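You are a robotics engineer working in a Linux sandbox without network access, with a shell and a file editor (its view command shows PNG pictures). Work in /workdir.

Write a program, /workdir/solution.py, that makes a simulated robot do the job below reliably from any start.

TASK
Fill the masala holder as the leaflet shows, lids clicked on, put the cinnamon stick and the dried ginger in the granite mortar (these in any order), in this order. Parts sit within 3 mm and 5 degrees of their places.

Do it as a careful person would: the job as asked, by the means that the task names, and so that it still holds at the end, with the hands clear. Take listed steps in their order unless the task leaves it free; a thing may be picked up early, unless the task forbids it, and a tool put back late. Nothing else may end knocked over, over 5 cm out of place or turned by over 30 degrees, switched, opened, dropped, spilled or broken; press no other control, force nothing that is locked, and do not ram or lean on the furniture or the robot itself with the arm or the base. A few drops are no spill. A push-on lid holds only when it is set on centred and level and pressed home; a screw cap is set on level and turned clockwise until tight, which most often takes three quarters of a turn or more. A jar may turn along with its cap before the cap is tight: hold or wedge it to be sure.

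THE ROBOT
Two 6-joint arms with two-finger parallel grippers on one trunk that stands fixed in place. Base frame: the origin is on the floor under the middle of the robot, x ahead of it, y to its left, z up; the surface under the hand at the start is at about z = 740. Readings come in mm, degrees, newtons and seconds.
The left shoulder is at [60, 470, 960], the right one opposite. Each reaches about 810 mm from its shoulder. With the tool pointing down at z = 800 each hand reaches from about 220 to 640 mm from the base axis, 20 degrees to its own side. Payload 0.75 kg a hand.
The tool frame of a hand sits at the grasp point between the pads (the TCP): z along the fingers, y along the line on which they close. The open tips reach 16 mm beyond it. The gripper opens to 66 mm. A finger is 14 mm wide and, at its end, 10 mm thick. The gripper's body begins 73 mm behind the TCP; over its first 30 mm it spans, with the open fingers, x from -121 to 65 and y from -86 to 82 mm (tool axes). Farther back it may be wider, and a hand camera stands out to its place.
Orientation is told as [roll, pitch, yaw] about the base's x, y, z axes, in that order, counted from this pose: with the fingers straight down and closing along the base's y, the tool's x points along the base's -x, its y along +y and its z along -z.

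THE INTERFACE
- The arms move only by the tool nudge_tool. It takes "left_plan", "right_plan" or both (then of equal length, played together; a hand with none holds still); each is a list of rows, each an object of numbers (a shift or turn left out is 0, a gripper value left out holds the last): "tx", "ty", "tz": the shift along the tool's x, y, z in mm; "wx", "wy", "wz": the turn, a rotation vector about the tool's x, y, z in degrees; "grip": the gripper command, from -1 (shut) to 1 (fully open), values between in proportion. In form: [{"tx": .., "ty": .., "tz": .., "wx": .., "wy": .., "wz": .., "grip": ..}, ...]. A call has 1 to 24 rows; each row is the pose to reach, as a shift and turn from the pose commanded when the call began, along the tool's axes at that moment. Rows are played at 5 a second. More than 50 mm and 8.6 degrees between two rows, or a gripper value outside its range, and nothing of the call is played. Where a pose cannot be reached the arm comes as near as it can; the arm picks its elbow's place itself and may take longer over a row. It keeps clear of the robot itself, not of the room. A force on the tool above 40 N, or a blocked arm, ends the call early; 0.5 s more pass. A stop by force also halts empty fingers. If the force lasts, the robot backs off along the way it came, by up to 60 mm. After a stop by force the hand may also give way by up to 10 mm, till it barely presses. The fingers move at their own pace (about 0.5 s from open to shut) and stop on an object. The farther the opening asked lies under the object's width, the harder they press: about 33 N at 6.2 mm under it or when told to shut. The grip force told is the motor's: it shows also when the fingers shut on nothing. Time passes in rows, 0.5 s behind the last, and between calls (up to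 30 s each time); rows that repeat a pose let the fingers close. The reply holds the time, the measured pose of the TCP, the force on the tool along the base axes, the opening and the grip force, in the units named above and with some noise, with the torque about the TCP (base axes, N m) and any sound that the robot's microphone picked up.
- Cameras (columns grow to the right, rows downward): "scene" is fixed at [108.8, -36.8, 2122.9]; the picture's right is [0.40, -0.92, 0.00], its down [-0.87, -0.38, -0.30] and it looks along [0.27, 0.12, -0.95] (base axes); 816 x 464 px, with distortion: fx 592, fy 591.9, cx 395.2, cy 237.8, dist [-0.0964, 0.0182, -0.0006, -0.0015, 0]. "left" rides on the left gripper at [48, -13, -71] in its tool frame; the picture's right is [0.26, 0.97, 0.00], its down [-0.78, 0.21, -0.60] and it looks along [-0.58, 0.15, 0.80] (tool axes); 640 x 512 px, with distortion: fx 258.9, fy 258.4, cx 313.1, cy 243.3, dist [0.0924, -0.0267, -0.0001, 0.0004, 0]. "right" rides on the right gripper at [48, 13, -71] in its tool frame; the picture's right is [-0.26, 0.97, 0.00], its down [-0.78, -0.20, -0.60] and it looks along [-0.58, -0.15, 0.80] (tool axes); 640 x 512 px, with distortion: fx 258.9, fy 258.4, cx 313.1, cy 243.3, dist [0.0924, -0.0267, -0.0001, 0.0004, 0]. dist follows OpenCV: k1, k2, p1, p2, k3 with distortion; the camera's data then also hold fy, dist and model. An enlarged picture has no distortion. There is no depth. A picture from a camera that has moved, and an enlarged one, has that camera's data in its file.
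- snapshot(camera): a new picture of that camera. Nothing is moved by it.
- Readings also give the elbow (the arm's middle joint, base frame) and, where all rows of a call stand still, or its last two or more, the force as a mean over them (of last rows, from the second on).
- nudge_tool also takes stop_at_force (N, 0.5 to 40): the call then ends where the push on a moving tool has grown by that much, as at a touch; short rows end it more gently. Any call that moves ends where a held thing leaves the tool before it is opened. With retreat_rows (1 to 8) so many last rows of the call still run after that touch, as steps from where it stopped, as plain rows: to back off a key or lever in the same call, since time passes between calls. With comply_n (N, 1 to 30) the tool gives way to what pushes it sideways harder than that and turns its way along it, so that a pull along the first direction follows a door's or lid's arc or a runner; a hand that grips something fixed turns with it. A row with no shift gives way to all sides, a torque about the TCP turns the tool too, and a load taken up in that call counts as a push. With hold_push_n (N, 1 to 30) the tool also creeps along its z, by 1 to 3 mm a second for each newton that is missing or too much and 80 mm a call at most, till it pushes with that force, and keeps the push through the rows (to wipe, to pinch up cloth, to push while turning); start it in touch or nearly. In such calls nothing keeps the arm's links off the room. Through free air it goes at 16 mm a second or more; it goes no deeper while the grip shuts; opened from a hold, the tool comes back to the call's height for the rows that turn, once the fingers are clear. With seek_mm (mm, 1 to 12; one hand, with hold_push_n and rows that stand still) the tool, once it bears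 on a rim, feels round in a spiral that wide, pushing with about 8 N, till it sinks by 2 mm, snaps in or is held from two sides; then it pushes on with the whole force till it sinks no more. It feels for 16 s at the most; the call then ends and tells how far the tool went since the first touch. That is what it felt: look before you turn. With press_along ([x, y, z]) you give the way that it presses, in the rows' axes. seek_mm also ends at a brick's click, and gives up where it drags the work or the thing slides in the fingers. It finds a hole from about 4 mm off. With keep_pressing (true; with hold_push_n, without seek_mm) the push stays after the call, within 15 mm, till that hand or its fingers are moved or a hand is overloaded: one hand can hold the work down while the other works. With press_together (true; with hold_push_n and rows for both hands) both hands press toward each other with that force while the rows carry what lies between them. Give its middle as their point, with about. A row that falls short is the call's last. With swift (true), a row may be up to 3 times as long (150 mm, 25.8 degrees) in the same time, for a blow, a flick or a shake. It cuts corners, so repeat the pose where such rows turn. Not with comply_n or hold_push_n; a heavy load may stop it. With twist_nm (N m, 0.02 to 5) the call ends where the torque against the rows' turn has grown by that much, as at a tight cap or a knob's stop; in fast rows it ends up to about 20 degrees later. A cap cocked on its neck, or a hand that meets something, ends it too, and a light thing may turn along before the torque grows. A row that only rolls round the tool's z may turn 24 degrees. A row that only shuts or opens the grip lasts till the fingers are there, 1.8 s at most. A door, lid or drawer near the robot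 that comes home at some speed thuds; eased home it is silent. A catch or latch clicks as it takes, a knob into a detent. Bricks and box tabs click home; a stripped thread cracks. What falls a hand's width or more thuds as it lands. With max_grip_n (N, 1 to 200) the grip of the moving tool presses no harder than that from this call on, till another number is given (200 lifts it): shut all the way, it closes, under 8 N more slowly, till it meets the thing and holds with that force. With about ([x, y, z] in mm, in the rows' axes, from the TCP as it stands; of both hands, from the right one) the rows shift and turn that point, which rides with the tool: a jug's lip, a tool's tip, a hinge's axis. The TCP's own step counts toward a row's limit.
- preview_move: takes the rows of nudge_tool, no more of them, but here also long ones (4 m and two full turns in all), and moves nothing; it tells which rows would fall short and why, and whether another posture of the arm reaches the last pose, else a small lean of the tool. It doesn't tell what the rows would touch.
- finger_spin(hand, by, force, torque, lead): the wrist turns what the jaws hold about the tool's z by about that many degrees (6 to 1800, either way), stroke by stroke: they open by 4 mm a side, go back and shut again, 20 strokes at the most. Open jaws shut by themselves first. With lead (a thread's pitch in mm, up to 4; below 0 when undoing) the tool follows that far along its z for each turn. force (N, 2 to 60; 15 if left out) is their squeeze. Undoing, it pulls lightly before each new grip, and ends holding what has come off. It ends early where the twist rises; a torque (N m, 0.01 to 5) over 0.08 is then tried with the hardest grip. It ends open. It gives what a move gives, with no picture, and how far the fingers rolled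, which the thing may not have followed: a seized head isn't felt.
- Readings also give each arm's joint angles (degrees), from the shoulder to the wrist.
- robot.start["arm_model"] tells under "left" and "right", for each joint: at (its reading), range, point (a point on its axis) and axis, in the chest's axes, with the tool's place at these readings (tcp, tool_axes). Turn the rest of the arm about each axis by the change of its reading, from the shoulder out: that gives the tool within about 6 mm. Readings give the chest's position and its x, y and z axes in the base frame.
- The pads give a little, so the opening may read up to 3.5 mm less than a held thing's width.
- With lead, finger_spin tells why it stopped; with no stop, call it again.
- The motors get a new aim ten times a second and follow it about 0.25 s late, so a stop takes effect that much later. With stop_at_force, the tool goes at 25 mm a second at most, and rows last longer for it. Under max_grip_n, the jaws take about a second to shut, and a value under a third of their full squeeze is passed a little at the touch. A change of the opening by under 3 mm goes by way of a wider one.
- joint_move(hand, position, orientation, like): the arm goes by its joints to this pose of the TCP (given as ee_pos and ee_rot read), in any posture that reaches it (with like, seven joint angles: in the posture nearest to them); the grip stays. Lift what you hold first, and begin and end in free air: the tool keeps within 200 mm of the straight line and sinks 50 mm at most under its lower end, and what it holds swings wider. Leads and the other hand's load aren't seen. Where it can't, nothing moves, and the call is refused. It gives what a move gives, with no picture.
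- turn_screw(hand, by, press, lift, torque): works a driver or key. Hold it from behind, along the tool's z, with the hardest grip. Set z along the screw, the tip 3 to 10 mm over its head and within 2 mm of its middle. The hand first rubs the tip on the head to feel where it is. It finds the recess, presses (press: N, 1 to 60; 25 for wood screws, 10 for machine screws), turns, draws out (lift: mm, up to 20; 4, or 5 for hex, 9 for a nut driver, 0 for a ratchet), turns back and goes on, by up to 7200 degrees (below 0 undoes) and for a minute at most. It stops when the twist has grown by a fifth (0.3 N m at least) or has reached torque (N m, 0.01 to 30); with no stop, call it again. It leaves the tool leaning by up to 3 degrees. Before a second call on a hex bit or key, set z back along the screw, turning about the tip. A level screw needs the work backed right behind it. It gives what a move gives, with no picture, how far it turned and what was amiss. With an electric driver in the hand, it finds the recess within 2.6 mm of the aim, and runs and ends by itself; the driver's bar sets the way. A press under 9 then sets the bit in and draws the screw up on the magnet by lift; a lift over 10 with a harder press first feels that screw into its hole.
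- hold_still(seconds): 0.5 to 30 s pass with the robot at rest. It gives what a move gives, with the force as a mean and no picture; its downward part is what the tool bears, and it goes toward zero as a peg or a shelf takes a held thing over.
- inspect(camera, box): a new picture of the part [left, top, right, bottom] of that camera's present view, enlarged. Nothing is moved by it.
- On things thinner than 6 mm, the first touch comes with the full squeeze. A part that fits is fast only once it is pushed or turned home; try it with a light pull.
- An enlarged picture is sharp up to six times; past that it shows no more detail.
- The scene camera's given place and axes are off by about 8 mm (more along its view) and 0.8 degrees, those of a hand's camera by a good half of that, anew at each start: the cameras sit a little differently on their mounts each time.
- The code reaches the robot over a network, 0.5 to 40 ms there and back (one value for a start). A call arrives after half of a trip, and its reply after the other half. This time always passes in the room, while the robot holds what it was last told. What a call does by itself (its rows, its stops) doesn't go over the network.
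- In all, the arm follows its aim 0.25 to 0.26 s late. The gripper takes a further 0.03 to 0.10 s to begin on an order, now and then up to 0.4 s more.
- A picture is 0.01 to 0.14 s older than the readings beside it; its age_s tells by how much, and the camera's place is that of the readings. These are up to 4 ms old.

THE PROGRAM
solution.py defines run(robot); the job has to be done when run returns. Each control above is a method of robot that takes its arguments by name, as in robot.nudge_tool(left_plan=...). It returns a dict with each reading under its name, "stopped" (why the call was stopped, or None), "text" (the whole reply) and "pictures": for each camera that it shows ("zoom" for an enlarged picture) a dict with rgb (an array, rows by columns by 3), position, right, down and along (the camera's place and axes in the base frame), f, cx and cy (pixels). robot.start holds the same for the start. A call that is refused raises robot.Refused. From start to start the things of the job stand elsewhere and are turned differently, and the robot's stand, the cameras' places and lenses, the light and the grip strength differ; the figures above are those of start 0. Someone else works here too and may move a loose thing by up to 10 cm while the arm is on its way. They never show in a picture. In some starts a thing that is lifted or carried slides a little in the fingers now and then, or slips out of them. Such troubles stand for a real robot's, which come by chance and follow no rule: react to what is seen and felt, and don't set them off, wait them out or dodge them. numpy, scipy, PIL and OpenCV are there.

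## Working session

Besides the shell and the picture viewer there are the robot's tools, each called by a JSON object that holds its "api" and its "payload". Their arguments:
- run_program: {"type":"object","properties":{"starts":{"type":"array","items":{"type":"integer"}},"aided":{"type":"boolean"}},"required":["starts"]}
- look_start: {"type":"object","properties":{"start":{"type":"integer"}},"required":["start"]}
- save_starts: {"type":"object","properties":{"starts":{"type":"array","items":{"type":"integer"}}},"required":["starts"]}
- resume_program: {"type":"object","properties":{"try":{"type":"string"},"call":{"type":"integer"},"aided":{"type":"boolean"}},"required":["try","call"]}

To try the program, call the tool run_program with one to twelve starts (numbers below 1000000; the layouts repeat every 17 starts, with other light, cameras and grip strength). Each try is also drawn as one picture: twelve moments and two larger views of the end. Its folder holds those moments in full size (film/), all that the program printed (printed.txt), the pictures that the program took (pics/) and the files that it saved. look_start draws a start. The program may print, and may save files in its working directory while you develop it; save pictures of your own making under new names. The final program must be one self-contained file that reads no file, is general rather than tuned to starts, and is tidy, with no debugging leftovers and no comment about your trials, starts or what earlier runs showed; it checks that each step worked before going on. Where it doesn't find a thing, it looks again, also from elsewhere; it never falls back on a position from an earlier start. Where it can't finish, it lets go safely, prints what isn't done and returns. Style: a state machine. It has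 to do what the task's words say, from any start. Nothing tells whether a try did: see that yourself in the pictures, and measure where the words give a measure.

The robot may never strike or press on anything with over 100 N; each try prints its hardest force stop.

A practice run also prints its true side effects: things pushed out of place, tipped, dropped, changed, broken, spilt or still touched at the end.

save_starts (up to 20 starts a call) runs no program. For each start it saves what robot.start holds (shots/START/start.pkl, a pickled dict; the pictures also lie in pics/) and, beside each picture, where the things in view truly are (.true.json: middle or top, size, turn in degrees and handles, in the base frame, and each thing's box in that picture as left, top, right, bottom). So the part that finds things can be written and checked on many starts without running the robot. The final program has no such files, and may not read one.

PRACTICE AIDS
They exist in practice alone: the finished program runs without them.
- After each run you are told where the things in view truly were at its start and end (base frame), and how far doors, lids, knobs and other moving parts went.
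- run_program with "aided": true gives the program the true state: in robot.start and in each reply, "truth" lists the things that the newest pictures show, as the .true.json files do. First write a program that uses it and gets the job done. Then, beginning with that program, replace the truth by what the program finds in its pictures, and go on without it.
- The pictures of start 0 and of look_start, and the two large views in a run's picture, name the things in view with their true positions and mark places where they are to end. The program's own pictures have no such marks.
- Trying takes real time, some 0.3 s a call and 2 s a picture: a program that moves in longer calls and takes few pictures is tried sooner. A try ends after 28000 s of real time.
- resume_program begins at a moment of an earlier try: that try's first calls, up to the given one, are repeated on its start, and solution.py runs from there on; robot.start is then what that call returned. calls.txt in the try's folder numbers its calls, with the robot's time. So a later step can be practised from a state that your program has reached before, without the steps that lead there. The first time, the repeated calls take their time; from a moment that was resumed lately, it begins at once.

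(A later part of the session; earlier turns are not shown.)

```bash
cd /workdir; cat src/60_job.py
```

```text
# ---------------------------------------------------------------- the job

MOST_SETBACKS, MOST_MOVES = 8, 90
FEELING = [np.zeros(3)] * 2 + [radius * rot_z(angle + radius)[:, 0]
                               for radius in (1.3, 2.6, 4.0) for angle in np.arange(6) * np.pi / 3]


class Setback(Exception):
    """A step did not work out; the job looks afresh and goes on from what it sees."""


class Job:
    """The state machine: each state is a method that returns the next one.

    At first:        wake - survey - calibrate - survey (- change_surveyor - survey)
    For each thing:  choose - approach - grasp - carry - aim - insert (- press) - release - check - survey
    Where need be:   search, for what the survey does not show; draw_holder, to bring far seats within reach;
                     set_down instead of insert, for a spice or at a handier spot; look_again, for a seat that
                     is not seen; adapt, to a thing that has slid in the fingers; withdraw, for one that does not go
                     in; press_from_above, for a lid that has not clicked
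    On a setback:    recover (- carry it back, or put_down) - survey
    At last:         finish
    """

    def __init__(self, robot):
        self.robot = robot
        self.arms = [Arm(robot, hand) for hand in SIDES]
        self.world = World()
        self.scene = Picture.of(robot.start["pictures"]["scene"])
        self.surveyor = None
        self.done, self.checked, self.searched_for = [], set(), set()
        self.move = self.held = self.away = self.calibrated_on = None
        self.setbacks = self.moves = self.tries = 0

    def run(self):
        state = self.wake
        while state:
            note('%6.1f' % max(arm.reply['time_s'] for arm in self.arms), state.__name__)  #DEV
            keep(what='state', name=state.__name__, wall=_time.time(), cpu=_time.process_time(), time=max(arm.reply['time_s'] for arm in self.arms))  #DEV
            try:
                state = state()
            except Exception as trouble:
                note('SETBACK', repr(trouble), '' if isinstance(trouble, (Setback, Stopped)) else _traceback.format_exc())  #DEV
                print("Setback:", trouble)
                self.setbacks += 1
                state = self.recover if self.setbacks < MOST_SETBACKS + 4 else None
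        for seat in SEATS:
            if seat not in self.done:
                print("Not done:", seat.title)

    # What is known

    def planner(self):
        return Planner(self.arms, self.world, self.done)

    def sight(self, arm):
        return Sight(arm, self.world.things + self.planner().placed, self.held)

    def missing(self):
        """The names of which more things are still needed than are seen lying about."""
        names = [seat.name for seat in self.planner().left]
        return {name for name in names if names.count(name) > len(self.world.named(name))}

    def holding(self):
        return self.held is not None and self.move.arm.opening > 4 and self.move.arm.squeeze > 4

    def tool_over(self, height):
        """The tool's pose that has the held thing this high over the place where it is to end."""
        return shifted(self.move.end, UP * height) @ inverse(self.held.pose)

    def height_over(self):
        return (self.move.arm.tool @ self.held.pose)[2, 3] - self.move.end[2, 3]

    def least_height(self, gap):
        """The height over its place down to which the held thing can go with the fingers this far off the ground."""
        fingers = apply(self.tool_over(0), finger_points(self.move.arm.opening))
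        return max((self.world.surface(fingers) + gap - fingers[:, 2]).max(), -2)

    # Ways of the arms; only one at a time is away from its resting place

    def travel(self, arm, goal, **options):
        if self.away not in (None, arm):
            self.park()
        self.away = arm
        arm.run_along(route(arm, goal, self.planner().terrain(), self.held), 36 if self.held is None else 24, **options)

    def park(self):
        if self.away is not None:
            self.travel(self.away, self.away.model.tool(self.away.resting(90 * DEG)))
            self.away = None

    def top_view(self, arm):
        """The work area as the scene camera sees it or, given an arm, that arm's camera from high above."""
        if arm is None:
            self.park()
            replies = (self.robot.inspect(camera="scene", box=box) for box in zoom_boxes(self.scene))
            snap_count(len(zoom_boxes(self.scene)))  #DEV
            return stitch([Picture.of(reply["pictures"]["zoom"]) for reply in replies])
        tiles = []
        for goal in lookouts(arm):
            self.travel(arm, goal, opening=0)
            tiles += map(arm.enlargement, ABOVE_FINGERS)
        snap_count(len(tiles))  #DEV
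        keep(what='lookout', hand=arm.hand, number=snap_count(0), tiles=[(t.focal, t.centre, t.camera) for t in tiles])  #DEV
        return stitch(tiles)

    # States that find things out

    def wake(self):
        for arm in self.arms:
            arm.jump(pose((330, 380 * arm.side, 1030), aimed(0, 0)))
            arm.sweep(arm.resting(40 * DEG), opening=WIDE_OPEN)
            arm.sweep(arm.resting(90 * DEG))
        return self.survey

    def survey(self):
        """See from above where everything is, and whether all that was put in place is there."""
        if not self.world.take_in(self.top_view(self.surveyor)):
            raise Setback("the holder is not in sight")
        self.done = self.world.update(self.done, self.checked)
        if set(self.done) - self.checked:
            self.setbacks = 0
        self.checked = set(self.done)
        note('   ', snap_count(0), 'holder', self.world.holder[:2, 3], '%.1f' % (yaw_of(self.world.holder) / DEG), ' '.join('%s(%.0f,%.0f,%.0f/%.0f)' % (t.name[:3] + '!' * t.fallen, *t.pose[:3, 3], lean_of(t.pose) / DEG) for t in self.world.things))  #DEV
        self.move = None
        if self.setbacks >= MOST_SETBACKS:
            return self.finish
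        if self.calibrated_on is not None:
            if np.abs(as_step(inverse(self.calibrated_on) @ self.world.holder) / spread(2, 0.7)).max() > 1:
                for arm in self.arms:
                    arm.model.forget()
            self.calibrated_on = None
        if not all(arm.model.views for arm in self.arms):
            return self.calibrate
        too_low = unit(self.scene.camera[:3, 3] - self.world.holder[:3, 3])[2] < np.sin(52 * DEG)
        return self.change_surveyor if too_low and self.surveyor is None else self.choose

    def change_surveyor(self):
        """The scene camera stands too low to tell the things apart, so a hand's camera takes over the surveys."""
        world = World(True, self.world.holder)
        if not world.take_in(self.top_view(self.arms[0])):
            raise Setback("the holder is not in sight")
        self.done = world.update(self.done, self.checked)
        self.world, self.surveyor = world, self.arms[0]
        return self.survey

    def calibrate(self):
        """Learn each arm's errors from pictures of the holder."""
        self.moves += 1
        if self.moves > MOST_MOVES:
            return self.finish
        holder = self.calibrated_on = self.world.holder
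        for arm in self.arms:
            model, worst = arm.model, 0
            for goal in itertools.islice(viewpoints(arm, self.planner().terrain()), 0 if model.views else 12):
                self.travel(arm, goal, opening=WIDE_OPEN)
                sight = self.sight(arm)
                if model.fingertips is None:
                    model.fingertips = sight.fingertips()
                fit = sight.holder(holder, *((spread(15, 3), 21, 2) if model.views else (spread(25, 5), 50, 6)))
                fit = sight.holder(fit.pose, spread(15, 3))
                if fit.support > 0.5 and fit.count > 100:
                    model.views.append((arm.joints, holder @ inverse(fit.pose) @ sight.picture.camera))
                    worst = model.solve()
                if len(model.views) == 7 or worst > 7:
                    break
            note('   ', arm.hand, len(model.views), 'worst %.1f' % worst, 'offsets', model.numbers[:6] / DEG, 'base', model.numbers[12:18] / spread(1, 1), 'mount', model.numbers[18:] / spread(1, 1))  #DEV
            if len(model.views) < 4 or worst > 7:
                model.forget()
                raise Setback(f"the {arm.hand} hand's pictures of the holder do not agree")
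        return self.survey

    def search(self):
        """Look with the hands' cameras for what the survey does not show."""
        self.searched_for |= self.missing()
        for arm in self.arms:
            if self.missing() and arm is not self.surveyor:
                self.world.add_from(self.top_view(arm), self.done)
                note('   ', arm.hand, ' '.join('%s(%.0f,%.0f,%.0f/%.0f)' % (t.name[:3] + '!' * t.fallen, *t.pose[:3, 3], lean_of(t.pose) / DEG) for t in self.world.things if t.seen_by_hand))  #DEV
        return self.choose

    def choose(self):
        planner = self.planner()
        self.moves, self.tries = self.moves + 1, 0
        if not planner.due or self.moves > MOST_MOVES:
            return self.finish
        if self.missing() - self.searched_for:
            return self.search
        for self.world.slack in (0, 3, 6):
            pull = None if self.missing() or self.world.slack else planner.pull()
            self.move = planner.room_for(pull) or pull if pull else planner.next_move()
            if self.move:
                break
        else:
            self.searched_for = set()
            self.world.reconsider(planner.due[0].name)
            raise Setback(f"no way is seen to get the {planner.due[0].title}")
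        if self.move is pull:
            return self.draw_holder
        note('   ', self.move.thing.name, self.move.arm.hand, 'to', self.move.seat and self.move.seat.title, 'tilt %.0f effort %.1f' % (np.arcsin(-self.move.grasp[2, 0]) / DEG, self.move.effort), 'SLACK' * self.world.slack)  #DEV
        return self.approach

    # States that handle things

    def draw_holder(self):
        """Draw the holder a little nearer with the shut fingers."""
        pull = self.move
        arm = pull.arm
        self.travel(arm, shifted(pull.start, 70 * UP), opening=0)
        holder = self.holder_seen(self.sight(arm), 12)
        if holder is None:
            raise Setback("the holder is not where it was")
        start = holder @ inverse(self.world.holder) @ pull.start
        arm.glide(shifted(start, 20 * UP))
        arm.glide(start, 6, free=False)
        if arm.tool[2, 3] > start[2, 3] + 6:
            raise Setback("the fingers missed the hollow")
        way = (pull.end - pull.start)[:3, 3]
        arm.glide(shifted(start, way + 3 * unit(way) - 3 * UP), 6, free=False)
        note('    pulled', arm.tool[:3, 3] - start[:3, 3], way, pull.holder[:2, 3], yaw_of(pull.holder) / DEG)  #DEV
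        arm.glide(shifted(arm.tool, -8 * unit(way)), 6, free=False)
        arm.glide(shifted(arm.tool, 60 * UP), free=False)
        self.world.holder = pull.holder
        return self.survey

    def holder_seen(self, sight, reach):
        """Where the hand's camera sees the holder, within this reach of where the survey saw it; or None."""
        fit = sight.holder(self.world.holder, spread((reach / 2, reach / 2, 2), (0.25, 0.25, reach / 6)), reach, 2)
        note('    holder', as_step(inverse(self.world.holder) @ fit.pose) / spread(1, 1), 'support %.2f %d' % (fit.support, fit.count))  #DEV
        return fit.pose if fit.support > 0.6 and fit.count > 8 + reach else None

    def follow_seat(self, sight, reach):
        """Take the place where the held thing is to end from a picture of the holder or, for a lid, of its tin."""
        move, holder = self.move, self.holder_seen(sight, reach)
        found = holder is not None
        if found:
            move.end, move.holder = holder @ inverse(move.holder) @ move.end, holder
        if move.seat.name == "lid":
            tins = [thing for thing in sight.things if thing.kind_name == "tin"]
            tin, below = min(tins, key=lambda each: apart(each.pose, move.end)), move.end @ flat(0, 0, -41.5)
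            sigma = spread((1.5, 1.5, 1) if found else (3, 3, 1), (0.3, 0.3, 0.01))
            fit = sight.thing(tin, below, sigma, 0 if found else 4.5)
            note('    tin', fit.pose[:3, 3] - below[:3, 3], 'support %.2f %d' % (fit.support, fit.count))  #DEV
            if fit.support > (0.3 if found else 0.5):
                move.end, found = shifted(move.end, (fit.pose - below)[:3, 3] * [1, 1, 0]), True
        return found

    def locate(self, reach):
        """Take the pose of the thing that is to be picked up from a picture of the hand's camera, if it is in it."""
        move = self.move
        thing, kind = move.thing, move.thing.kind
        on_holder = within(self.world.holder, HOLDER_SIZE, move.start[:3, 3], -15)
        askew = on_holder or thing.fallen or lean_of(move.start) > 6 * DEG
        lean = 6 if askew or kind.round and len(self.world.leanings(move.start)) > 1 else 0.3
        if on_holder and kind.round and lean_of(move.start) > 4 * DEG and not thing.measured:
            lean = 16
        height = 5 if on_holder else 2 if kind.round or askew else 1
        sigma = spread((5, 5, height), (lean, lean, 0.01 if kind.round else 4))
        fit = self.sight(move.arm).thing(thing, move.start, sigma, reach)
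        note('    found', fit.pose[:3, 3] - move.start[:3, 3], 'lean %.1f (%.1f) yaw %.1f support %.2f %.2f %d' % (lean_of(fit.pose) / DEG, lean_of(move.start) / DEG, wrap(yaw_of(fit.pose) - yaw_of(move.start)) / DEG, fit.support, fit.weakest, fit.count))  #DEV
        found = fit.support > max(0.85 * kind.least_support, 0.4) and fit.weakest > 0.2
        if found:
            thing.pose = move.start = fit.pose
        return found

    def approach(self):
        """Go over the thing and find it there; if it is not found, look once more from farther back."""
        move = self.move
        arm, thing, planned = move.arm, move.thing, move.start
        goal = move.start @ move.grasp
        hover = shifted(goal, UP * max(BOARD_TOP + 88 - goal[2, 3], 45))
        self.travel(arm, hover, opening=GRIPS[thing.kind_name].opening)
        if not self.locate(9):
            arm.glide(drawn_back(arm, hover, 35, 25))
            if not self.locate(18):
                self.world.things.remove(thing)
                self.world.not_there.append(thing)
                raise Setback(f"the {thing.title} is not where it was")
            self.travel(arm, shifted(move.start @ move.grasp, UP * (hover - goal)[2, 3]))
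        out_of_reach = joint_room(arm.model.rough_joints(move.start @ move.grasp)) < -0.3 * DEG
        rethink = apart(planned, move.start) > 9 or move.effort > 25 and not thing.measured
        thing.measured = True
        return self.choose if out_of_reach or rethink else self.grasp

    def grasp(self):
        move = self.move
        arm, thing, grip = move.arm, move.thing, GRIPS[move.thing.kind_name]
        goal, pad = move.start @ move.grasp, 8 * UP
        arm.glide(shifted(goal, move.start[:3, 2] * (thing.kind.size[2] - grip.tips + 8)))
        if not self.locate(0) and not self.locate(4.5):
            raise Setback(f"the {thing.title} is no longer in sight")
        goal = move.start @ move.grasp
        arm.trim(pad, apply(goal, pad), 2.5, 2)
        arm.glide(goal, 10, free=False)
        arm.trim(pad, apply(goal, pad), 1.5, 3)
        if arm.tool[2, 3] > goal[2, 3] + 2.5:
            arm.sink(arm.tool[2, 3] - goal[2, 3])
        note('    at', (inverse(goal) @ arm.tool)[:3, 3], 'dz %.1f' % (arm.tool[2, 3] - goal[2, 3]), 'q2 %.1f q5 %.1f' % tuple(arm.joints[[1, 4]] / DEG))  #DEV
        if arm.tool[2, 3] > goal[2, 3] + 6:
            raise Setback(f"the fingers do not get down beside the {thing.title}")
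        where = inverse(arm.tool) @ thing.pose
        where[1, 3] -= apply(where, move.grip_point)[1]
        arm.relax()
        arm.grip(0)
        note('    width', arm.opening, arm.reply[arm.hand + '_finger_force'])  #DEV
        if not -7 < arm.opening - grip.width < 5:
            self.world.not_there += [thing] * (arm.opening < 3)
            raise Setback(f"the {thing.title} is not between the fingers")
        self.held, arm.load = replace(thing, pose=where), thing.kind.mass
        self.world.things.remove(thing)
        return self.carry

    def carry(self):
        move = self.move
        self.travel(move.arm, self.tool_over(28 + (move.seat.depth if move.seat else 0)))
        return self.aim

    def aim(self):
        """See how the thing sits in the fingers, and where exactly it has to go."""
        move = self.move
        arm, seat = move.arm, move.seat
        if not self.holding():
            raise Setback(f"the {self.held.title} has slipped out")
        planned = self.tool_over(0)
        sight = self.sight(arm)
        fit = sight.in_hand(move.grip_point)
        note('    in hand', as_step(inverse(self.held.pose) @ fit.pose) / spread(1, 1), 'support %.2f %d' % (fit.support, fit.count), 'width', arm.opening)  #DEV
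        if fit.support > 0.4:
            self.held.pose = fit.pose
        elif fit.visible > 50 and seat and seat.depth:
            raise Setback(f"the {self.held.title} is not seen in the fingers")
        if np.abs(as_step(inverse(planned) @ self.tool_over(0)) / spread(8, 7)).max() > 1 and self.tries < 3:
            return self.adapt
        if seat is None:
            return self.set_down
        if not self.follow_seat(sight, 6):
            return self.look_again
        return self.insert if seat.depth else self.set_down

    def look_again(self):
        """Look for the seat more widely and from farther back."""
        move = self.move
        arm, over = move.arm, move.arm.tool
        if not arm.pinned:
            self.travel(arm, drawn_back(arm, over, 25, 45))
        if not self.follow_seat(self.sight(arm), 18):
            raise Setback("the holder is not where it was")
        self.travel(arm, self.tool_over(28 + move.seat.depth))
        return self.insert if move.seat.depth else self.set_down

    def adapt(self):
        """The thing has shifted in the fingers: find a way to set it down as it is held now, if need be elsewhere."""
        move, held, planner = self.move, self.held, self.planner()
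        self.tries += 1
        if move.arm.pinned:
            return self.put_down
        spins = SPINS if held.kind.round else UNTURNED
        way = move.seat and planner.landing(move.arm, held, [move.holder @ move.seat.pose], move.seat.spins)
        if not way:
            spots = [move.end] * (move.seat is None) + planner.free_spots(held)
            move.seat, way = None, planner.landing(move.arm, held, spots, spins + TIPPED * held.kind.round)
        if way:
            move.end = way.where
        else:
            where = move.start @ move.grasp @ held.pose
            lowest = apply(where, held.kind.corners())[:, 2].min()
            move.end = shifted(where, UP * (self.world.surface(where[:3, 3]) - lowest))
        note('    adapt', move.seat and move.seat.title, way and way.effort, move.end[:3, 3])  #DEV
        return self.carry

    def set_down(self):
        arm, least, before = self.move.arm, max(self.least_height(-1), -1), np.inf
        arm.glide(self.tool_over(least), 8, free=False)
        while self.move.seat is None and least + 3 < self.height_over() < before - 0.7:
            before = self.height_over()
            arm.sink(min(before - least, 6))
        note('    down', (self.move.arm.tool @ self.held.pose - self.move.end)[:3, 3], self.move.arm.reply[self.move.arm.hand + '_wrist_force'])  #DEV
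        return self.release

    def insert(self):
        """Lower the thing into its seat; where it meets the rim, feel about for the way in."""
        move = self.move
        arm, depth, least = move.arm, move.seat.depth, self.least_height(2)
        foot, target, home = self.held.pose[:3, 3], move.end[:3, 3], max(depth / 2 + 1, least + 4)
        def miss(): return (apply(arm.tool, foot) - target).round(1), round(lean_of(arm.tool @ self.held.pose) / DEG, 1), arm.reply[arm.hand + '_wrist_force'], arm.sounds  #DEV
        arm.sounds.clear()
        arm.glide(self.tool_over(depth + 8), 6)
        if self.height_over() > depth + 4:
            arm.trim(foot, target, 1.5, 1)
            arm.sink(self.height_over() - depth - 3)
        arm.trim(foot, target)
        note('    trimmed', *miss())  #DEV
        if self.height_over() > depth + 8 and not arm.pinned:
            return self.withdraw
        arm.sink(self.height_over() - max(depth - 7, least))
        note('    entered', *miss())  #DEV
        if not self.held.kind.round:
            arm.trim(foot, target, 0.8, 3)
            note('    centred', *miss())  #DEV
        heights = []
        for offset in FEELING:
            heights.append(self.height_over())
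            if heights[-1] < np.median(heights) - 0.9:
                arm.sink(5)
                heights.clear()
                note('    caught', *miss())  #DEV
            if self.height_over() < max(depth - 3.5, least + 3.5):
                if self.height_over() > least + 2:
                    arm.glide(self.tool_over(least), 6, free=False)
                note('    down', *miss())  #DEV
                if self.height_over() < home or not arm.pinned:
                    break
            arm.trim(foot, target + offset, 0.4, 2)
            note('    feel', offset[:2], *miss())  #DEV
        if self.height_over() < home:
            return self.press if move.seat.name == "lid" else self.release
        return self.withdraw

    def withdraw(self):
        """The thing has not gone in: lift it and aim afresh."""
        arm = self.move.arm
        self.tries += 1
        if self.tries > 2 or arm.pinned:
            raise Setback(f"the {self.held.title} does not go in")
        arm.relax()
        arm.glide(self.tool_over(max(self.move.seat.depth + 28, self.height_over() + 22)), 8, free=False)
        return self.aim

    def press(self):
        """Press the held lid down till it clicks, but not so hard that the fingers slide off it."""
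        arm = self.move.arm
        for _ in range(7):
            if arm.clicked or self.height_over() < -4.5:
                break
            arm.push(3)
            note('    press', (arm.tool @ self.held.pose - self.move.end)[:3, 3], arm.reply[arm.hand + '_wrist_force'], arm.sounds)  #DEV
        return self.release

    def release(self):
        move = self.move
        arm = move.arm
        move.thing = Thing(self.held.name, arm.tool @ self.held.pose, self.held.fallen)
        self.world.things.append(move.thing)
        self.held, arm.load, self.tries = None, 0.0, 0
        arm.relax()
        arm.grip(arm.opening + 10)
        arm.glide(shifted(arm.tool, 45 * UP), free=False)
        arm.resync()
        return self.check if move.seat else self.survey

    def check(self):
        """See from close by whether the thing sits in its place."""
        move = self.move
        arm, thing, seat = move.arm, move.thing, move.seat
        if seat.depth:
            sight = self.sight(arm)
            holder = sight.holder(move.holder, spread((3, 3, 2), (0.25, 0.25, 1)), 6, 2)
            fit = sight.thing(thing, move.end, spread(4, (4, 4, 0.01 if thing.kind.round else 4)), 3)
            off = inverse(holder.pose @ seat.pose) @ fit.pose
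            note('    check', off[:3, 3], 'lean %.1f yaw %.1f pitch %.1f' % (lean_of(off) / DEG, yaw_of(off) / DEG, np.arcsin(off[2, 0]) / DEG), 'support %.2f %d holder %.2f %d' % (fit.support, fit.count, holder.support, holder.count), arm.sounds)  #DEV
            seen = fit.support > thing.kind.least_support and holder.support > 0.5
            amiss = seen and not seat.holds(off)
            thing.pose = self.world.holder @ seat.pose @ off if seen else thing.pose
            if seat.name == "lid" and not arm.clicked:
                return self.choose if amiss or self.tries else self.press_from_above
            if amiss and seat.name != "lid":
                return self.choose
            if seen:
                self.checked.add(seat)
                self.setbacks = 0
        self.world.things.remove(thing)
        self.done.append(seat)
        return self.survey

    def press_from_above(self):
        """Press a lid that lies on its tin home with the shut fingertips."""
        move = self.move
        arm = move.arm
        self.tries += 1
        rotation = arm.tool[:3, :3]
        tip = np.array([4.0 * np.sign(-rotation[2, 0]), 0, 16])
        goal = pose(apply(move.end, 15 * UP) - rotation @ tip, rotation)
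        arm.glide(shifted(goal, 12 * UP), 8, opening=0)
        arm.trim(tip, move.end[:3, 3], 1.5)
        arm.glide(shifted(goal, -UP), 5, free=False)
        for _ in range(8):
            if not arm.clicked:
                arm.push(4)
                note('    push', (arm.tool - goal)[:3, 3], arm.reply[arm.hand + '_wrist_force'], arm.sounds)  #DEV
        arm.relax()
        arm.glide(shifted(goal, 30 * UP), free=False)
        arm.grip(WIDE_OPEN)
        return self.check

    # States that end a step or the job

    def recover(self):
        """Take a thing that is still held back to where it came from, or else put it down; with an empty hand, rise.

        A spice that has slipped out may have fallen into the mortar; the survey will tell.
        """
        arm, move = self.away, self.move
        if arm is None:
            return self.survey
        arm.relax()
        holding = self.holding()
        if holding and (arm.pinned or move.end is move.start or self.setbacks > MOST_SETBACKS):
            return self.put_down
        if isinstance(move, Move):
            if self.held and not holding and move.seat and not move.seat.depth:
                self.done.append(move.seat)
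            arm.mishaps.append((move.start if self.held is None else move.end) @ move.grasp)
            move.end, move.seat, self.tries = move.start, None, 0
        if not holding:
            self.held, arm.load = None, 0.0
            arm.grip(min(arm.opening + 12, WIDE_OPEN))
        arm.glide(shifted(arm.tool, UP * np.clip(850 - arm.tool[2, 3], 15, 30 if holding else 70)), free=False)
        arm.resync()
        return self.carry if holding else self.survey

    def put_down(self):
        """Lower the held thing, level, on to whatever is under it."""
        arm = self.move.arm
        where = arm.tool @ self.held.pose
        height = min(self.world.surface(apply(where, self.held.kind.footprint())).max() - 1, where[2, 3])
        with contextlib.suppress(Stopped):
            arm.glide(levelled(where, height) @ inverse(self.held.pose), 5, free=False)
        self.move.seat = None
        return self.release

    def finish(self):
        self.park()


def run(robot):
    Job(robot).run()
```

```bash
cd /workdir; cat dev/sh.py; ls runs/035_start1044/pics | grep -E '^(38[0-9])_' | grep png; ./py dev/sh.py 035_start1044 2 1.0 384 386
```

```text
"""sh.py run ncols scale call.. : overlay of what the program believed"""
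import sys
from rs import *
d='runs/'+sys.argv[1]; S={e['call']:e for e in sights(d)}
ims=[]
for c in sys.argv[4:]:
    c=int(c)
    if c in S:
        s=mk(S[c]); im=canvas(s,2,1.2)
        if s.held: dots(im,s,outliner(s.held.kind.shape,s.picture,s.solids(s.held)[-1:])(s.tool@s.held.pose),(255,0,0))
        for t in s.things: dots(im,s,outliner(t.kind.shape,s.picture,s.solids(t))(t.pose),(0,255,0))
    else:
        im=cv2.imread(glob.glob(f'{d}/pics/{c:03d}_*.png')[0])[:,:,::-1]; im=cv2.resize(im,(1280,int(1280*im.shape[0]/im.shape[1])))
    text(im,str(c)); k=float(sys.argv[3])/2
    ims.append(cv2.resize(im[:800],None,fx=k,fy=k,interpolation=cv2.INTER_AREA))
save('/tmp/m.png',grid(ims,int(sys.argv[2])))
380_zoom.png
384_left.png
386_left.png
387_left.png
```

```bash
cd /workdir; cat src/50_plan.py
```

```text
# ---------------------------------------------------------------- planning grasps and ways

WIDE_OPEN = 66.0
HOLDER_GYRATION = 130.0
BOARD_TO_WALL = 710.0
CARRYING_MARGIN, RAMP = 28.0, 0.7


def box_points(low, high, spacing=18):
    axes = [np.linspace(a, b, int(np.ceil((b - a) / spacing)) + 1) for a, b in zip(low, high)]
    points = np.array(list(itertools.product(*axes)))
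    return points[((points == low) | (points == high)).any(1)]


HAND_BODY = np.vstack([box_points((-32, -86, -110), (36, 82, -70), 23),
                       box_points((30, -26, -103), (65, 26, -84)),
                       box_points((-121, -30, -140), (-40, 30, -82), 30),
                       box_points((-45, -45, -230), (45, 45, -110), 45)])


def finger_points(opening):
    choices = (0, 8, 16, 24, 34, 44, 56, 70), (-1, 0, 1), (0, 1), (-1, 1)
    return np.array([(x * (6.5 + 0.3 * back), side * (opening / 2 + y * max(9, 4 + 0.45 * back)), 16 - back)
                     for back, x, y, side in itertools.product(*choices)])


class Terrain:
    """What is in the hand's way, as upright columns: each has a place, half sizes, a ring, a radius and a top."""

    def __init__(self, world, things):
        self.world = world
        columns = [(world.holder, (170, 105), 0, 0, HOLDER_TOP - 7), (flat(0, 0, 0), (172, 700), 0, 0, 850)]
        columns += [(post, (0, 0), 0, 5, BOARD_TOP + 12) for post in world.posts]
        for thing in things:
            length, width, height = thing.kind.size
            ring = 40 if thing.name == "mortar" else 0
            top = apply(thing.pose, thing.kind.corners())[:, 2].max()
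            columns.append((thing.pose @ pose(UP * height / 2), ((length - width) / 2, 0), ring,
                            width / 2 - ring + height / 2 * np.sin(lean_of(thing.pose)) * thing.kind.round, top))
        places, *rest = zip(*columns)
        self.centres = np.array([where[:2, 3] for where in places])
        self.cos, self.sin = np.array([rot_z(yaw_of(where))[:2, 0] for where in places]).T
        self.halves, self.rings, self.radii, self.tops = map(np.array, rest)

    def slimmed(self, by):
        """The same terrain for a way that needs less room beside the obstacles than above them."""
        slim = copy.copy(self)
        slim.radii = self.radii - by
        return slim

    def beside(self, points):
        """The level distance of each point from each column."""
        x, y = np.moveaxis(points[..., None, :2] - self.centres, -1, 0)
        along = np.maximum(np.abs(x * self.cos + y * self.sin) - self.halves[:, 0], 0)
        across = np.maximum(np.abs(y * self.cos - x * self.sin) - self.halves[:, 1], 0)
        return np.abs(np.hypot(along, across) - self.rings) - self.radii

    def tops_near(self, points, radius):
        """The height of the highest obstacle within about this radius of each point."""
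        return (self.tops - 2.5 * np.maximum(self.beside(points) - radius, 0)).max(-1)

    def clearance(self, points, but_holder=False):
        """How far the nearest of these points is from the nearest obstacle, beside it or above it."""
        gap = min((points[:, 2] - self.world.clutter[cells_of(points)]).min(), 60)
        low = points[points[:, 2] < self.tops.max() + gap]
        if len(low):
            gap = min(gap, np.maximum(self.beside(low), low[:, 2:] - self.tops)[:, int(but_holder):].min())
        return gap

    def hand_clearance(self, tool, fingers):
        body = apply(tool, HAND_BODY)
        body[:, 2] -= 5
        return min(self.clearance(np.vstack([body, apply(tool, fingers)])), body[:, 2].min() - BOARD_TOP)

    def working_room(self, tool, fingers):
        """The hand's clearance, also from the wall on the left, with whatever slack is allowed."""
        to_wall = self.world.board[1, 3] + BOARD_TO_WALL - apply(tool, HAND_BODY)[:, 1].max()
        return min(self.hand_clearance(tool, fingers), to_wall) + self.world.slack


@dataclass
class Grip:
    """How a kind is held: the point between the pads, the height of the fingertips, the width there and the opening.

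    A thing that is hard to reach may be held higher up, by the fingertips alone; spare tells by how much.
    A tin on its side may also be held nearly along its axis, from a little to one side, or endwise.
    """
    point: tuple
    tips: float
    width: float
    opening: float
    spare: float = 0.0
    round: bool = False
    on_its_side: bool = False

    def poses(self):
        """The tool's poses in the thing's frame, each with how much less sure it is than the plain one."""
        holds = [(tilt, 0, 0) for tilt in TILTS if tilt <= 48 and (tilt >= 0 or not self.round)]
        holds += [(tilt, self.spare, short) for tilt in TILTS for short in (0, 4, 8, 12)
                  if self.spare and 30 + 2.5 * short <= tilt <= 56 + self.spare]
        holds = [(*hold, 0) for hold in holds]
        holds += [(tilt, 0, 0, roll) for tilt in (30, 39, 48, 56, 64, 72) for roll in (-15, 0, 15)
                  if self.on_its_side and (roll or tilt > 48)]
        (x, y, z), poses = self.point, []
        azimuths = [0] if self.round else [0, np.pi]
        for (tilt, rise, short, roll), side, azimuth in itertools.product(holds, sorted({y, -y}), azimuths):
            rotation = turn((roll * DEG, 0, 0)) @ aimed(azimuth, tilt * DEG)
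            depth = 16 - (z - self.tips - rise / 2 - 6 * abs(np.sin(tilt * DEG))) / np.cos(tilt * DEG)
            position = (x - short * np.cos(azimuth), side, z + rise * (0.5 + short / 25)) - depth * rotation[:, 2]
            poses.append((pose(position, rotation), (tilt / 25) ** 2 + 3 * (rise > 0) + short ** 2 / 5 + abs(roll) / 5))
        for tilt, azimuth in itertools.product((0, 16, 30, 42, 50) * self.on_its_side, (-90, 90)):
            rotation = aimed(azimuth * DEG, tilt * DEG)
            poses.append((pose(z * UP - 22 * rotation[:, 2], rotation), (tilt / 25) ** 2 + 6))
        return poses


TILTS = (-30, -20, -10, 0, 8, 16, 24, 30, 35, 39, 42, 45, 48, *range(50, 73, 2))
GRIPS = {
    "tin": Grip((0, 0, 35), 18, 44, 64, 16, True),
    "fallen": Grip((8, 0, 22), 12.5, 48, 66, on_its_side=True),
    "lid": Grip((0, 0, 8), 0.5, 52, 66, 4, True),
    "mortar": Grip((0, 39.7, 45), 35, 12, 26, 0, True),
    "pestle": Grip((-3, 0, 14.5), 10.5, 28, 42),
    "scoop": Grip((-22, 0, 14), 10, 26, 42),
    "cinnamon": Grip((0, 0, 7.5), 1.5, 14.5, 32, 3),
    "ginger": Grip((0, 0, 8), 1.5, 17, 34, 3),
}
UNTURNED = [np.eye(4)]
SPINS = [flat(0, 0, 0, angle) for angle in np.arange(0, 360, 10) * DEG]
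TIPPED = [spin @ pose(5 * UP, rot_y(12 * DEG)) for spin in SPINS]
HOVER = 70.0


def strain(arm, tool, mass=0.0, lifting=False):
    """How awkward a tool pose, and the hover above it, are for the arm with this mass; infinite if out of reach."""
    joints = arm.model.rough_joints(tool)
    room = np.minimum(joint_room(joints), joint_room(arm.model.rough_joints(shifted(tool, HOVER * UP))))
    effort = (10 / (np.abs(room) / DEG + 3)) ** 2 + (joints[..., 3] / 1.2) ** 2 + (joints[..., 5] / 2) ** 2
    for mishap in arm.mishaps:
        near = np.linalg.norm(tool[..., :3, 3] - mishap[:3, 3], axis=-1) < 40
        effort += 4 * (near & ((tool[..., :3, :3] * mishap[:3, :3]).sum((-1, -2)) > 1 + 2 * np.cos(12 * DEG)))
    if lifting:
        effort += np.where(overloaded(joints, mass), np.inf, 15 * overloaded(joints, 1.25 * mass))
    return np.where(room > 0, effort + 7 * overloaded(joints, mass), np.inf)


def bearing_of(arm, point):
    x, y, _ = (point - shoulder(arm.hand)).T
    return np.arctan2(y, x)


def drawn_back(arm, tool, up, back):
    """A tool pose raised and drawn toward the arm's shoulder."""
    return shifted(tool, rot_z(bearing_of(arm, tool[:3, 3])) @ (-back, 0, up))


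@dataclass
class Way:
    """One way for an arm to hold a thing at a place; where is the thing's pose, turned to suit it if it may be."""
    effort: float
    arm: Arm
    grasp: np.ndarray
    doubt: float
    where: np.ndarray


def ways(arms, grasps, where, spins, terrain, opening, mass=0.0, lifting=False):
    """For each arm and each of the grasps, the easiest way to hold a thing at this pose."""
    fingers, found = finger_points(opening), []
    for arm in arms:
        bearing = bearing_of(arm, where[:3, 3])
        x, y, _ = aimed(bearing, 55 * DEG)[:, 2] @ where[:3, :3]
        turned = where @ flat(0, 0, 0, np.arctan2(y, x) * (len(spins) > 1)) @ np.array(spins)
        tipping = np.array([15 * lean_of(spin) for spin in spins])
        for grasp, doubt in grasps:
            best = Way(np.inf, arm, grasp, doubt, where)
            tools = turned @ grasp
            camera_behind = tools[:, :3, 0] @ rot_z(bearing)[:, 0] < (-0.3 if doubt > 2.5 and len(spins) > 1 else 0.8)
            lopsided = (np.maximum(np.abs(tools[:, 2, 1]) - 0.25, 0) / 0.08) ** 2 * lifting
            efforts = np.where(camera_behind, strain(arm, tools, mass, lifting) + tipping + lopsided, np.inf)
            for index in efforts.argsort():
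                if efforts[index] >= best.effort:
                    break
                clearance = terrain.working_room(tools[index], fingers) if terrain else np.inf
                effort = efforts[index] + (8 / (clearance + 1)) ** 2 if clearance > 2 else np.inf
                if effort < best.effort:
                    best.effort, best.where = effort, turned[index]
            found.append(best)
    return found


def least(options):
    return min((way.effort + way.doubt for way in options), default=np.inf)


@dataclass(eq=False)
class Seat:
    """Where a thing is to end, in the holder's frame, and how far it slides in to get there."""
    title: str
    name: str
    pose: np.ndarray
    depth: float

    @property
    def kind_name(self):
        return "tin" if self.name in SPICES else self.name

    @property
    def spins(self):
        return SPINS if KINDS[self.kind_name].round or not self.depth else UNTURNED

    def thing(self, holder):
        return Thing(self.name, holder @ self.pose)

    def holds(self, off):
        """Whether a thing that is seen at this pose in the seat's frame is home."""
        if KINDS[self.kind_name].round:
            near = np.linalg.norm(off[:2, 3]) < 4.5 and lean_of(off) < 7 * DEG
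        else:
            most_rise = 2 if self.name == "scoop" else 6.5
            near = np.linalg.norm(off[:2, 3]) < 5.5 and -7 < np.arcsin(off[2, 0]) / DEG < most_rise
        return near and off[2, 3] < 5.5


# The scoop is aimed a little toward its bowl's end: unlike the bowl, its handle could stay on the rim unfelt.
STAGES = [
    [Seat(f"{spice} tin in its well", spice, flat(*WELLS[spice], -12), 12) for spice in SPICES],
    [Seat(f"lid on the {spice} tin", "lid", flat(*WELLS[spice], 29.5), 10.5) for spice in SPICES],
    [Seat("mortar in its recess", "mortar", flat(*MORTAR_RECESS, -12), 12)],
    [Seat("pestle in its slot", "pestle", flat(*PESTLE_SLOT, -12), 9)],
    [Seat("scoop in its slot", "scoop", flat(*SCOOP_SLOT, -12) @ flat(-0.6, 0, 0), 11)],
    [Seat(f"{name} in the mortar", name, flat(*MORTAR_RECESS, 20), 0) for name in ("cinnamon", "ginger")],
]
SEATS = list(itertools.chain(*STAGES))

# Places on the holder's top at which one arm can leave the mortar for the other.
MORTAR_STOPOVERS = [flat(x, -30, 0) for x in (-10, 20, 50)]


@dataclass
class Move:
    """One pick and one setting down; with no seat, the thing is only set down at a handier spot."""
    effort: float
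    arm: Arm
    thing: Thing
    grasp: np.ndarray
    start: np.ndarray
    end: np.ndarray
    seat: Seat
    holder: np.ndarray

    @property
    def grip_point(self):
        """The point of the thing that is to lie midway between the pads."""
        return apply(self.grasp, apply(inverse(self.grasp), GRIPS[self.thing.kind_name].point) * (1, 0, 1))


@dataclass
class Pull:
    """The shut fingers dip into a hollow of the holder at one pose and draw it along to the other."""
    arm: Arm
    start: np.ndarray
    end: np.ndarray
    holder: np.ndarray


def easiest(moves):
    return min((move for move in moves if move and move.effort < np.inf), key=lambda move: move.effort, default=None)


class Planner:
    """Chooses the next move from what is known of the world."""

    def __init__(self, arms, world, done):
        self.arms, self.world = arms, world
        self.placed = [seat.thing(world.holder) for seat in done if seat.depth]
        self.left = [seat for seat in SEATS if seat not in done]
        self.due = next((due for due in ([seat for seat in stage if seat not in done] for stage in STAGES) if due), [])

    def terrain(self, *without, more=()):
        things = (*self.world.things, *self.placed, *more)
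        return Terrain(self.world, [thing for thing in things if thing not in without])

    def filled_by_then(self, thing):
        """What else may have been put into the holder when this thing's turn comes."""
        last = max(index for index, stage in enumerate(STAGES) if thing.name in [seat.name for seat in stage])
        seats = itertools.chain(*STAGES[:last + 1])
        return [seat.thing(self.world.holder) for seat in seats if seat.depth and seat in self.left]

    def picks(self, thing, terrain, where=None, spins=SPINS, lifting=True):
        grip = GRIPS[thing.kind_name]
        return ways(self.arms, grip.poses, thing.pose if where is None else where, spins if grip.round else UNTURNED,
                    terrain, grip.opening, thing.kind.mass, lifting)

    def settings(self, seat, terrain):
        grip = GRIPS[seat.kind_name]
        return ways(self.arms, grip.poses, self.world.holder @ seat.pose, seat.spins, terrain, grip.width + 6,
                    KINDS[seat.kind_name].mass)

    def rightings(self, thing):
        """The ways to stand a fallen tin up on a free spot."""
        grasps = [(RIGHTED @ grasp, 0) for grasp, _ in GRIPS["fallen"].poses]
        options = [ways(self.arms, grasps, spot, SPINS[::2] + TIPPED[::2], self.terrain(thing), GRIPS["fallen"].opening)
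                   for spot in self.free_spots(replace(thing, fallen=False))[::2]]
        best = [min(each, key=lambda way: way.effort) for each in zip(*options)]
        return [replace(way, where=way.where @ RIGHTED) for way in best]

    def landing(self, arm, held, places, spins):
        """The easiest way to set a thing down at one of these places as it is held; or None."""
        options = [way for where in places
                   for way in ways([arm], [(inverse(held.pose), 0)], where, spins, self.terrain(), arm.opening + 6)]
        return min((way for way in options if way.effort < np.inf), key=lambda way: way.effort, default=None)

    def joined(self, thing, picks, settings, seat):
        return easiest(Move(pick.effort + put.effort + pick.doubt, pick.arm, thing, pick.grasp, pick.where, put.where,
                            seat, self.world.holder) for pick, put in zip(picks, settings))

    def free_spots(self, thing, unwanted=lambda where: False):
        """Poses on the board, between the arms, at which the thing would stand in full view and clear of all else."""
        terrain, spots = self.terrain(thing), []
        half_x, half_y = np.array(BOARD_SIZE) / 2 - thing.kind.size[0] / 2 - 8
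        for x, y in itertools.product(np.linspace(-half_x, half_x, 38), np.linspace(-half_y, half_y, 15)):
            where = self.world.board @ flat(x, y, 0)
            gap = terrain.clearance(where[None, :3, 3]) - thing.kind.size[0] / 2
            in_view = self.world.room_in_view[cells_of(where[:3, 3])] > thing.kind.size[0] / 2 + 25
            if gap > 10 and in_view and not unwanted(where):
                spots.append((abs(where[1, 3]) / 20 + where[0, 3] / 20 - min(gap, 25), where))
        chosen = []
        for _, where in sorted(spots, key=lambda each: each[0]):
            if len(chosen) < 12 and all(apart(where, other) > 50 for other in chosen):
                chosen.append(where)
        yaws = [0] if thing.kind.round else np.arange(0, 360, 30) * DEG
        return [where @ flat(0, 0, 0, yaw) for where in chosen for yaw in yaws]

    def aside(self, thing, settings=None, unwanted=lambda where: False, more_spots=()):
        """The move to a free spot from which the thing will be easiest to take to its seat; the effort is of both."""
        picks = self.picks(thing, self.terrain(thing))
        if least(picks) == np.inf:
            return None
        steep = min(picks, key=lambda way: way.effort + way.doubt).grasp[2, 0] < -0.65 and thing.kind.round
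        if settings is None:
            seat = next(seat for seat in self.left + SEATS if seat.name == thing.name)
            settings = self.rightings(thing) if thing.fallen else self.settings(seat, self.terrain(*self.world.things))
        terrain, moves = self.terrain(thing, more=self.filled_by_then(thing)), []
        for spot in (*self.free_spots(thing, unwanted), *more_spots):
            there = puts = self.picks(thing, terrain, spot)
            if steep or thing.name == "mortar":
                puts = self.picks(thing, terrain, spot, SPINS + TIPPED * bool(steep), lifting=False)
            first = self.joined(thing, picks, puts, None)
            second = self.joined(thing, there, settings, None)
            if first:
                first.effort += 3 + (second.effort if second else 100)
                moves.append(first)
        return easiest(moves)

    def delivery(self, things, seat):
        """The move of one of these things to the seat, or toward it where that is much easier."""
        fallen = things[0].fallen
        settings = self.rightings(things[0]) if fallen else self.settings(seat, self.terrain(*things))
        picks = {thing: self.picks(thing, self.terrain(thing)) for thing in things}
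        direct = easiest(self.joined(thing, picks[thing], settings, None if fallen else seat) for thing in things)
        if least(settings) == np.inf or direct and direct.effort < 7:
            return direct
        stopovers = [self.world.holder @ where for where in MORTAR_STOPOVERS if seat.name == "mortar"]
        detour = self.aside(min(things, key=lambda each: least(picks[each])), settings, more_spots=stopovers)
        return easiest([direct, detour if detour and detour.effort < 100 else None])

    def unblocking(self, thing):
        """The move that takes away a neighbour which hampers the grasp of this thing."""
        hampered = least(self.picks(thing, self.terrain(thing)))
        near = [other for other in self.world.things if other is not thing and apart(other.pose, thing.pose) < 170]
        near.sort(key=lambda other: apart(other.pose, thing.pose))
        for count, other in enumerate(near * int(hampered > 10), 1):
            if least(self.picks(thing, self.terrain(thing, *near[:count]))) < hampered - 8:
                move = self.aside(other, unwanted=lambda where: apart(where, thing.pose) < 150)
                if move:
                    return move
        return None

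    def urgent(self, thing):
        """Whether a thing lies on the holder, or so close behind it that the filled holder would be in the way."""
        if not within(self.world.holder, HOLDER_SIZE, thing.pose[:3, 3], -130):
            return False
        now, then = (least(self.picks(thing, self.terrain(*self.world.things, more=more)))
                     for more in ((), self.filled_by_then(thing)))
        return within(self.world.holder, HOLDER_SIZE, thing.pose[:3, 3]) or then > now + 4

    def room_for(self, pull):
        """A move that takes a thing out of the holder's way, or None."""
        def crowds(where):
            return within(pull.holder, HOLDER_SIZE, where[:3, 3], -55)

        things = [thing for thing in self.world.things if crowds(thing.pose) and thing.name != "pestle"]
        return next(filter(None, (self.aside(thing, unwanted=crowds) for thing in things)), None)

    def next_move(self):
        """Urgent things go first; then the seats that are hardest to reach, since the nearer ones would screen them."""
        seats = sorted(self.due, key=lambda seat: -least(self.settings(seat, None)))
        for thing in filter(self.urgent, self.world.things):
            seat = next((seat for seat in seats if seat.name == thing.name), None)
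            move = self.unblocking(thing) or seat and self.delivery([thing], seat) or self.aside(thing)
            if move:
                return move
        hampered = []
        for seat in seats:
            things = self.world.named(seat.name)
            move = things and self.delivery(things, seat)
            if move and least(self.picks(move.thing, self.terrain(move.thing))) < 10:
                return move
            hampered.append((things, move or None))
        for things, _ in hampered:
            for move in filter(None, map(self.unblocking, things)):
                return move
        return easiest(move for _, move in hampered)

    def awkwardness(self, holder):
        """How far beyond comfort the seats that are left would lie with the holder at this pose."""
        world, total = copy.copy(self.world), 0.0
        world.holder = holder
        for seat in (seat for seat in self.left if seat.depth):
            where, grip, efforts = holder @ seat.pose, GRIPS[seat.kind_name], []
            before = [other.thing(holder) for other in SEATS[:SEATS.index(seat)] if other.name != "lid"]
            terrain = None if grip.round else Terrain(world, before)
            for arm in self.arms:
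                spin = flat(0, 0, 0, (bearing_of(arm, where[:3, 3]) - yaw_of(where)) * grip.round)
                efforts.append(least(ways([arm], grip.poses, where, [spin], terrain, grip.width + 6)))
            total += np.clip(min(efforts) - 8, 0, 30) + min(*efforts, 8) / 8
        return total

    def pull(self):
        """A pull that brings the seats within easy reach and leaves the holder near its first place; or None."""
        world, terrain = self.world, Terrain(self.world, [])
        best, chosen = self.awkwardness(world.holder) - 5, None
        edge = rectangle(np.zeros(3), *HOLDER_SIZE, spacing=12).points - 18 * UP

        def strayed(holder):
            turned = abs(yaw_of(inverse(world.first_holder) @ holder))
            return max(apart(holder, world.first_holder) / 44, turned / (20 * DEG))

        hollows = [(seat.pose[:3, 3] * [1, 1, 0], 35.5 if seat.name == "mortar" else 23.5)
                   for seat in self.left if seat.kind_name in ("tin", "mortar") and best > 4]
        for (centre, radius), angle in itertools.product(hollows, np.arange(0, 360, 12) * DEG):
            way, holder, length = rot_z(angle)[:, 0], world.holder, 0
            while length < 57 and way @ holder[:3, :3] @ centre > 0:
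                ahead = dragged(holder, centre, way * 3)
                too_far = strayed(ahead) > max(strayed(holder), 1)
                if too_far or terrain.clearance(apply(ahead, edge), but_holder=True) < 15:
                    break
                holder, length = ahead, length + 3
            if length > 8 and (score := self.awkwardness(holder)) < best:
                if dip := self.dip(apply(world.holder, centre), way, radius, length):
                    best, chosen = score, Pull(*dip, holder)
        return chosen

    def dip(self, centre, way, radius, length):
        """The easiest arm and its two poses for a pull by this length with the fingers in the hollow at this centre."""
        options, terrain = [(np.inf, None)], self.terrain()
        for arm, tilt in itertools.product(self.arms, (0, 10, 20)):
            rotation = aimed(bearing_of(arm, centre), tilt * DEG)
            start = pose(centre - 11 * UP - 16 * rotation[:, 2], rotation)
            end = shifted(start, way * (length + radius - np.abs(way @ rotation[:, :2]) @ (6.8, 7)))
            if all(terrain.hand_clearance(shifted(tool, 11 * UP), finger_points(0)) > 3 for tool in (start, end)):
                options.append((strain(arm, start) + strain(arm, end) + tilt / 10, (arm, start, end)))
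        return min(options, key=lambda each: each[0])[1]


def dragged(holder, point, shift):
    """Where the holder slides to when a point of it is drawn a little way."""
    lever = holder[:3, :3] @ point
    swing = np.cross(lever, shift)[2] / (HOLDER_GYRATION ** 2 + lever @ lever)
    return pose(holder[:3, 3] + shift - swing * np.cross(UP, lever), rot_z(swing) @ holder[:3, :3])


def ramped(heights, lengths, slope):
    """The least heights above the given ones that change by no more than a slope along ways with these lengths."""
    run = slope * lengths.cumsum(-1)
    return np.maximum(np.maximum.accumulate(heights + run, -1) - run,
                      np.maximum.accumulate((heights - run)[..., ::-1], -1)[..., ::-1] + run)


def step_lengths(points):
    return np.linalg.norm(np.diff(points[..., :2], axis=-2, prepend=points[..., :1, :2]), axis=-1)


def bent(arm, poses, held, terrain):
    """The same way, bent so that what slips out falls least far, and neither near the table's edge nor out of reach."""
    parts, world = np.linspace(0, 1, len(poses)), terrain.world
    bulges = 3 * parts * (1 - parts) * np.array([1 - parts, parts])
    pulls = np.array(list(itertools.product(*[(-260, -160, -80, 0, 80, 160, 260)] * 4))).reshape(-1, 2, 2)
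    plain = np.array(poses) @ held.pose
    feet = plain[:, :3, 3] + bulges.T @ pulls @ np.eye(2, 3)

    surface, lengths = world.surface(feet), step_lengths(feet)
    tops = np.maximum(terrain.tops_near(feet, held.kind.size[0] / 2 + CARRYING_MARGIN), surface)
    heights = ramped(tops + CARRYING_MARGIN, lengths, RAMP)
    to_edge = apply(inverse(world.board), feet)[..., 1] + BOARD_SIZE[1] / 2
    reach = np.linalg.norm((feet - shoulder(arm.hand))[..., :2], axis=-1)
    loss = 1 + (np.maximum(100 - to_edge, 0) / 50) ** 2 + (np.maximum(reach - 540, 0) / 80) ** 2
    costs = (lengths * (1 + loss * ((heights - surface) / CARRYING_MARGIN) ** 2.5)).sum(1)

    def joints(way, rises=0.0):
        return arm.model.rough_joints(shifted(way, np.outer(rises, UP)) @ inverse(held.pose))

    ends = joints(plain[[0, -1]])
    least_wrist, least_room = min(*ends[:, 4], 18 * DEG), min(*joint_room(ends), 4 * DEG) - DEG
    for index in costs.argsort()[:60]:
        places, bearings = feet[index], bearing_of(arm, feet[index])
        swings, rises = bearings - bearing_of(arm, plain[:, :3, 3]), np.maximum(heights[index] - places[:, 2], 0)
        way = np.array([pose(at, rot_z(swing) @ where[:3, :3]) for at, swing, where in zip(places, swings, plain)])
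        # Where the wrist would come near straight, the hand dips a little.
        dips = np.maximum(least_wrist - joints(way, rises)[:, 4], 0)
        for where, bearing, dip in zip(way, bearings, dips):
            where[:3, :3] = turn(rot_z(bearing)[:, 1] * dip) @ where[:3, :3]
        if dips.max() < 12 * DEG and joint_room(joints(way, rises)).min() > least_room:
            note('    bent', pulls[index].ravel(), 'dip %.0f' % (dips.max() / DEG), 'cost %.0f plain %.0f' % (costs[index], costs[len(costs) // 2]))  #DEV
            return way @ inverse(held.pose)
    return poses


def route(arm, goal, terrain, held=None):
    """Legs of tool poses that lead up, across and down to a goal, no higher than need be.

    held is the thing in the hand, with its pose in the tool's frame; it is kept as level as it is at both ends.
    """
    start = arm.tool
    first, last = arm.model.joints(start), arm.model.joints(goal)
    swings = np.abs(last - first)
    count = 3 + int(swings[:3].max() / (1.5 * DEG) + swings.max() / (8 * DEG))
    may_tumble = held is not None and held.name != "mortar"
    parts = np.linspace(0, 1, 3 * count if may_tumble else count)
    across = [arm.model.tool(first + part * (last - first)) for part in parts]
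    for part, where in zip(parts, across):
        where[2, 3] = start[2, 3] + part * (goal[2, 3] - start[2, 3])
        if held is not None:
            upward = unit(start[2, :3] + part * (goal[2, :3] - start[2, :3]))
            where[:3, :3] = turn(np.cross(where[:3, :3] @ upward, UP)) @ where[:3, :3]
    points, margin, slope = finger_points(WIDE_OPEN), 22, 0
    if held is not None:
        bulk = [apply(held.pose, held.kind.corners() * (part, part, 1)) for part in (0, 0.5, 1)]
        points, margin = np.vstack([finger_points(arm.opening), *bulk]), CARRYING_MARGIN
    if may_tumble:
        terrain = terrain.slimmed(CARRYING_MARGIN - 16)
        across, slope = bent(arm, across, held, terrain), RAMP

    def shortfall(where):
        low = apply(where, points)
        return margin - min(terrain.hand_clearance(where, points), (low[:, 2] - terrain.world.surface(low)).min())

    def needed_height(where):
        rise = 0.0
        while (more := shortfall(shifted(where, UP * rise))) >= 0 and where[2, 3] + rise < 1100:
            rise += np.clip(more, 4, 12)
        return where[2, 3] + rise if rise else 0

    needed = np.array([needed_height(where) for where in across])
    heights = ramped(needed, step_lengths(np.array(across)[:, :3, 3]), slope)
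    across = [shifted(where, UP * max(height - where[2, 3], 0)) for where, height in zip(across, heights)]
    legs = [[between(start, across[0], part) for part in np.linspace(0, 1, 6)], across,
            [between(across[-1], goal, part) for part in np.linspace(0, 1, 6)]]
    return [leg for leg in legs if np.abs(as_step(inverse(leg[0]) @ leg[-1]) / spread(1, 0.5)).max() > 1]
```

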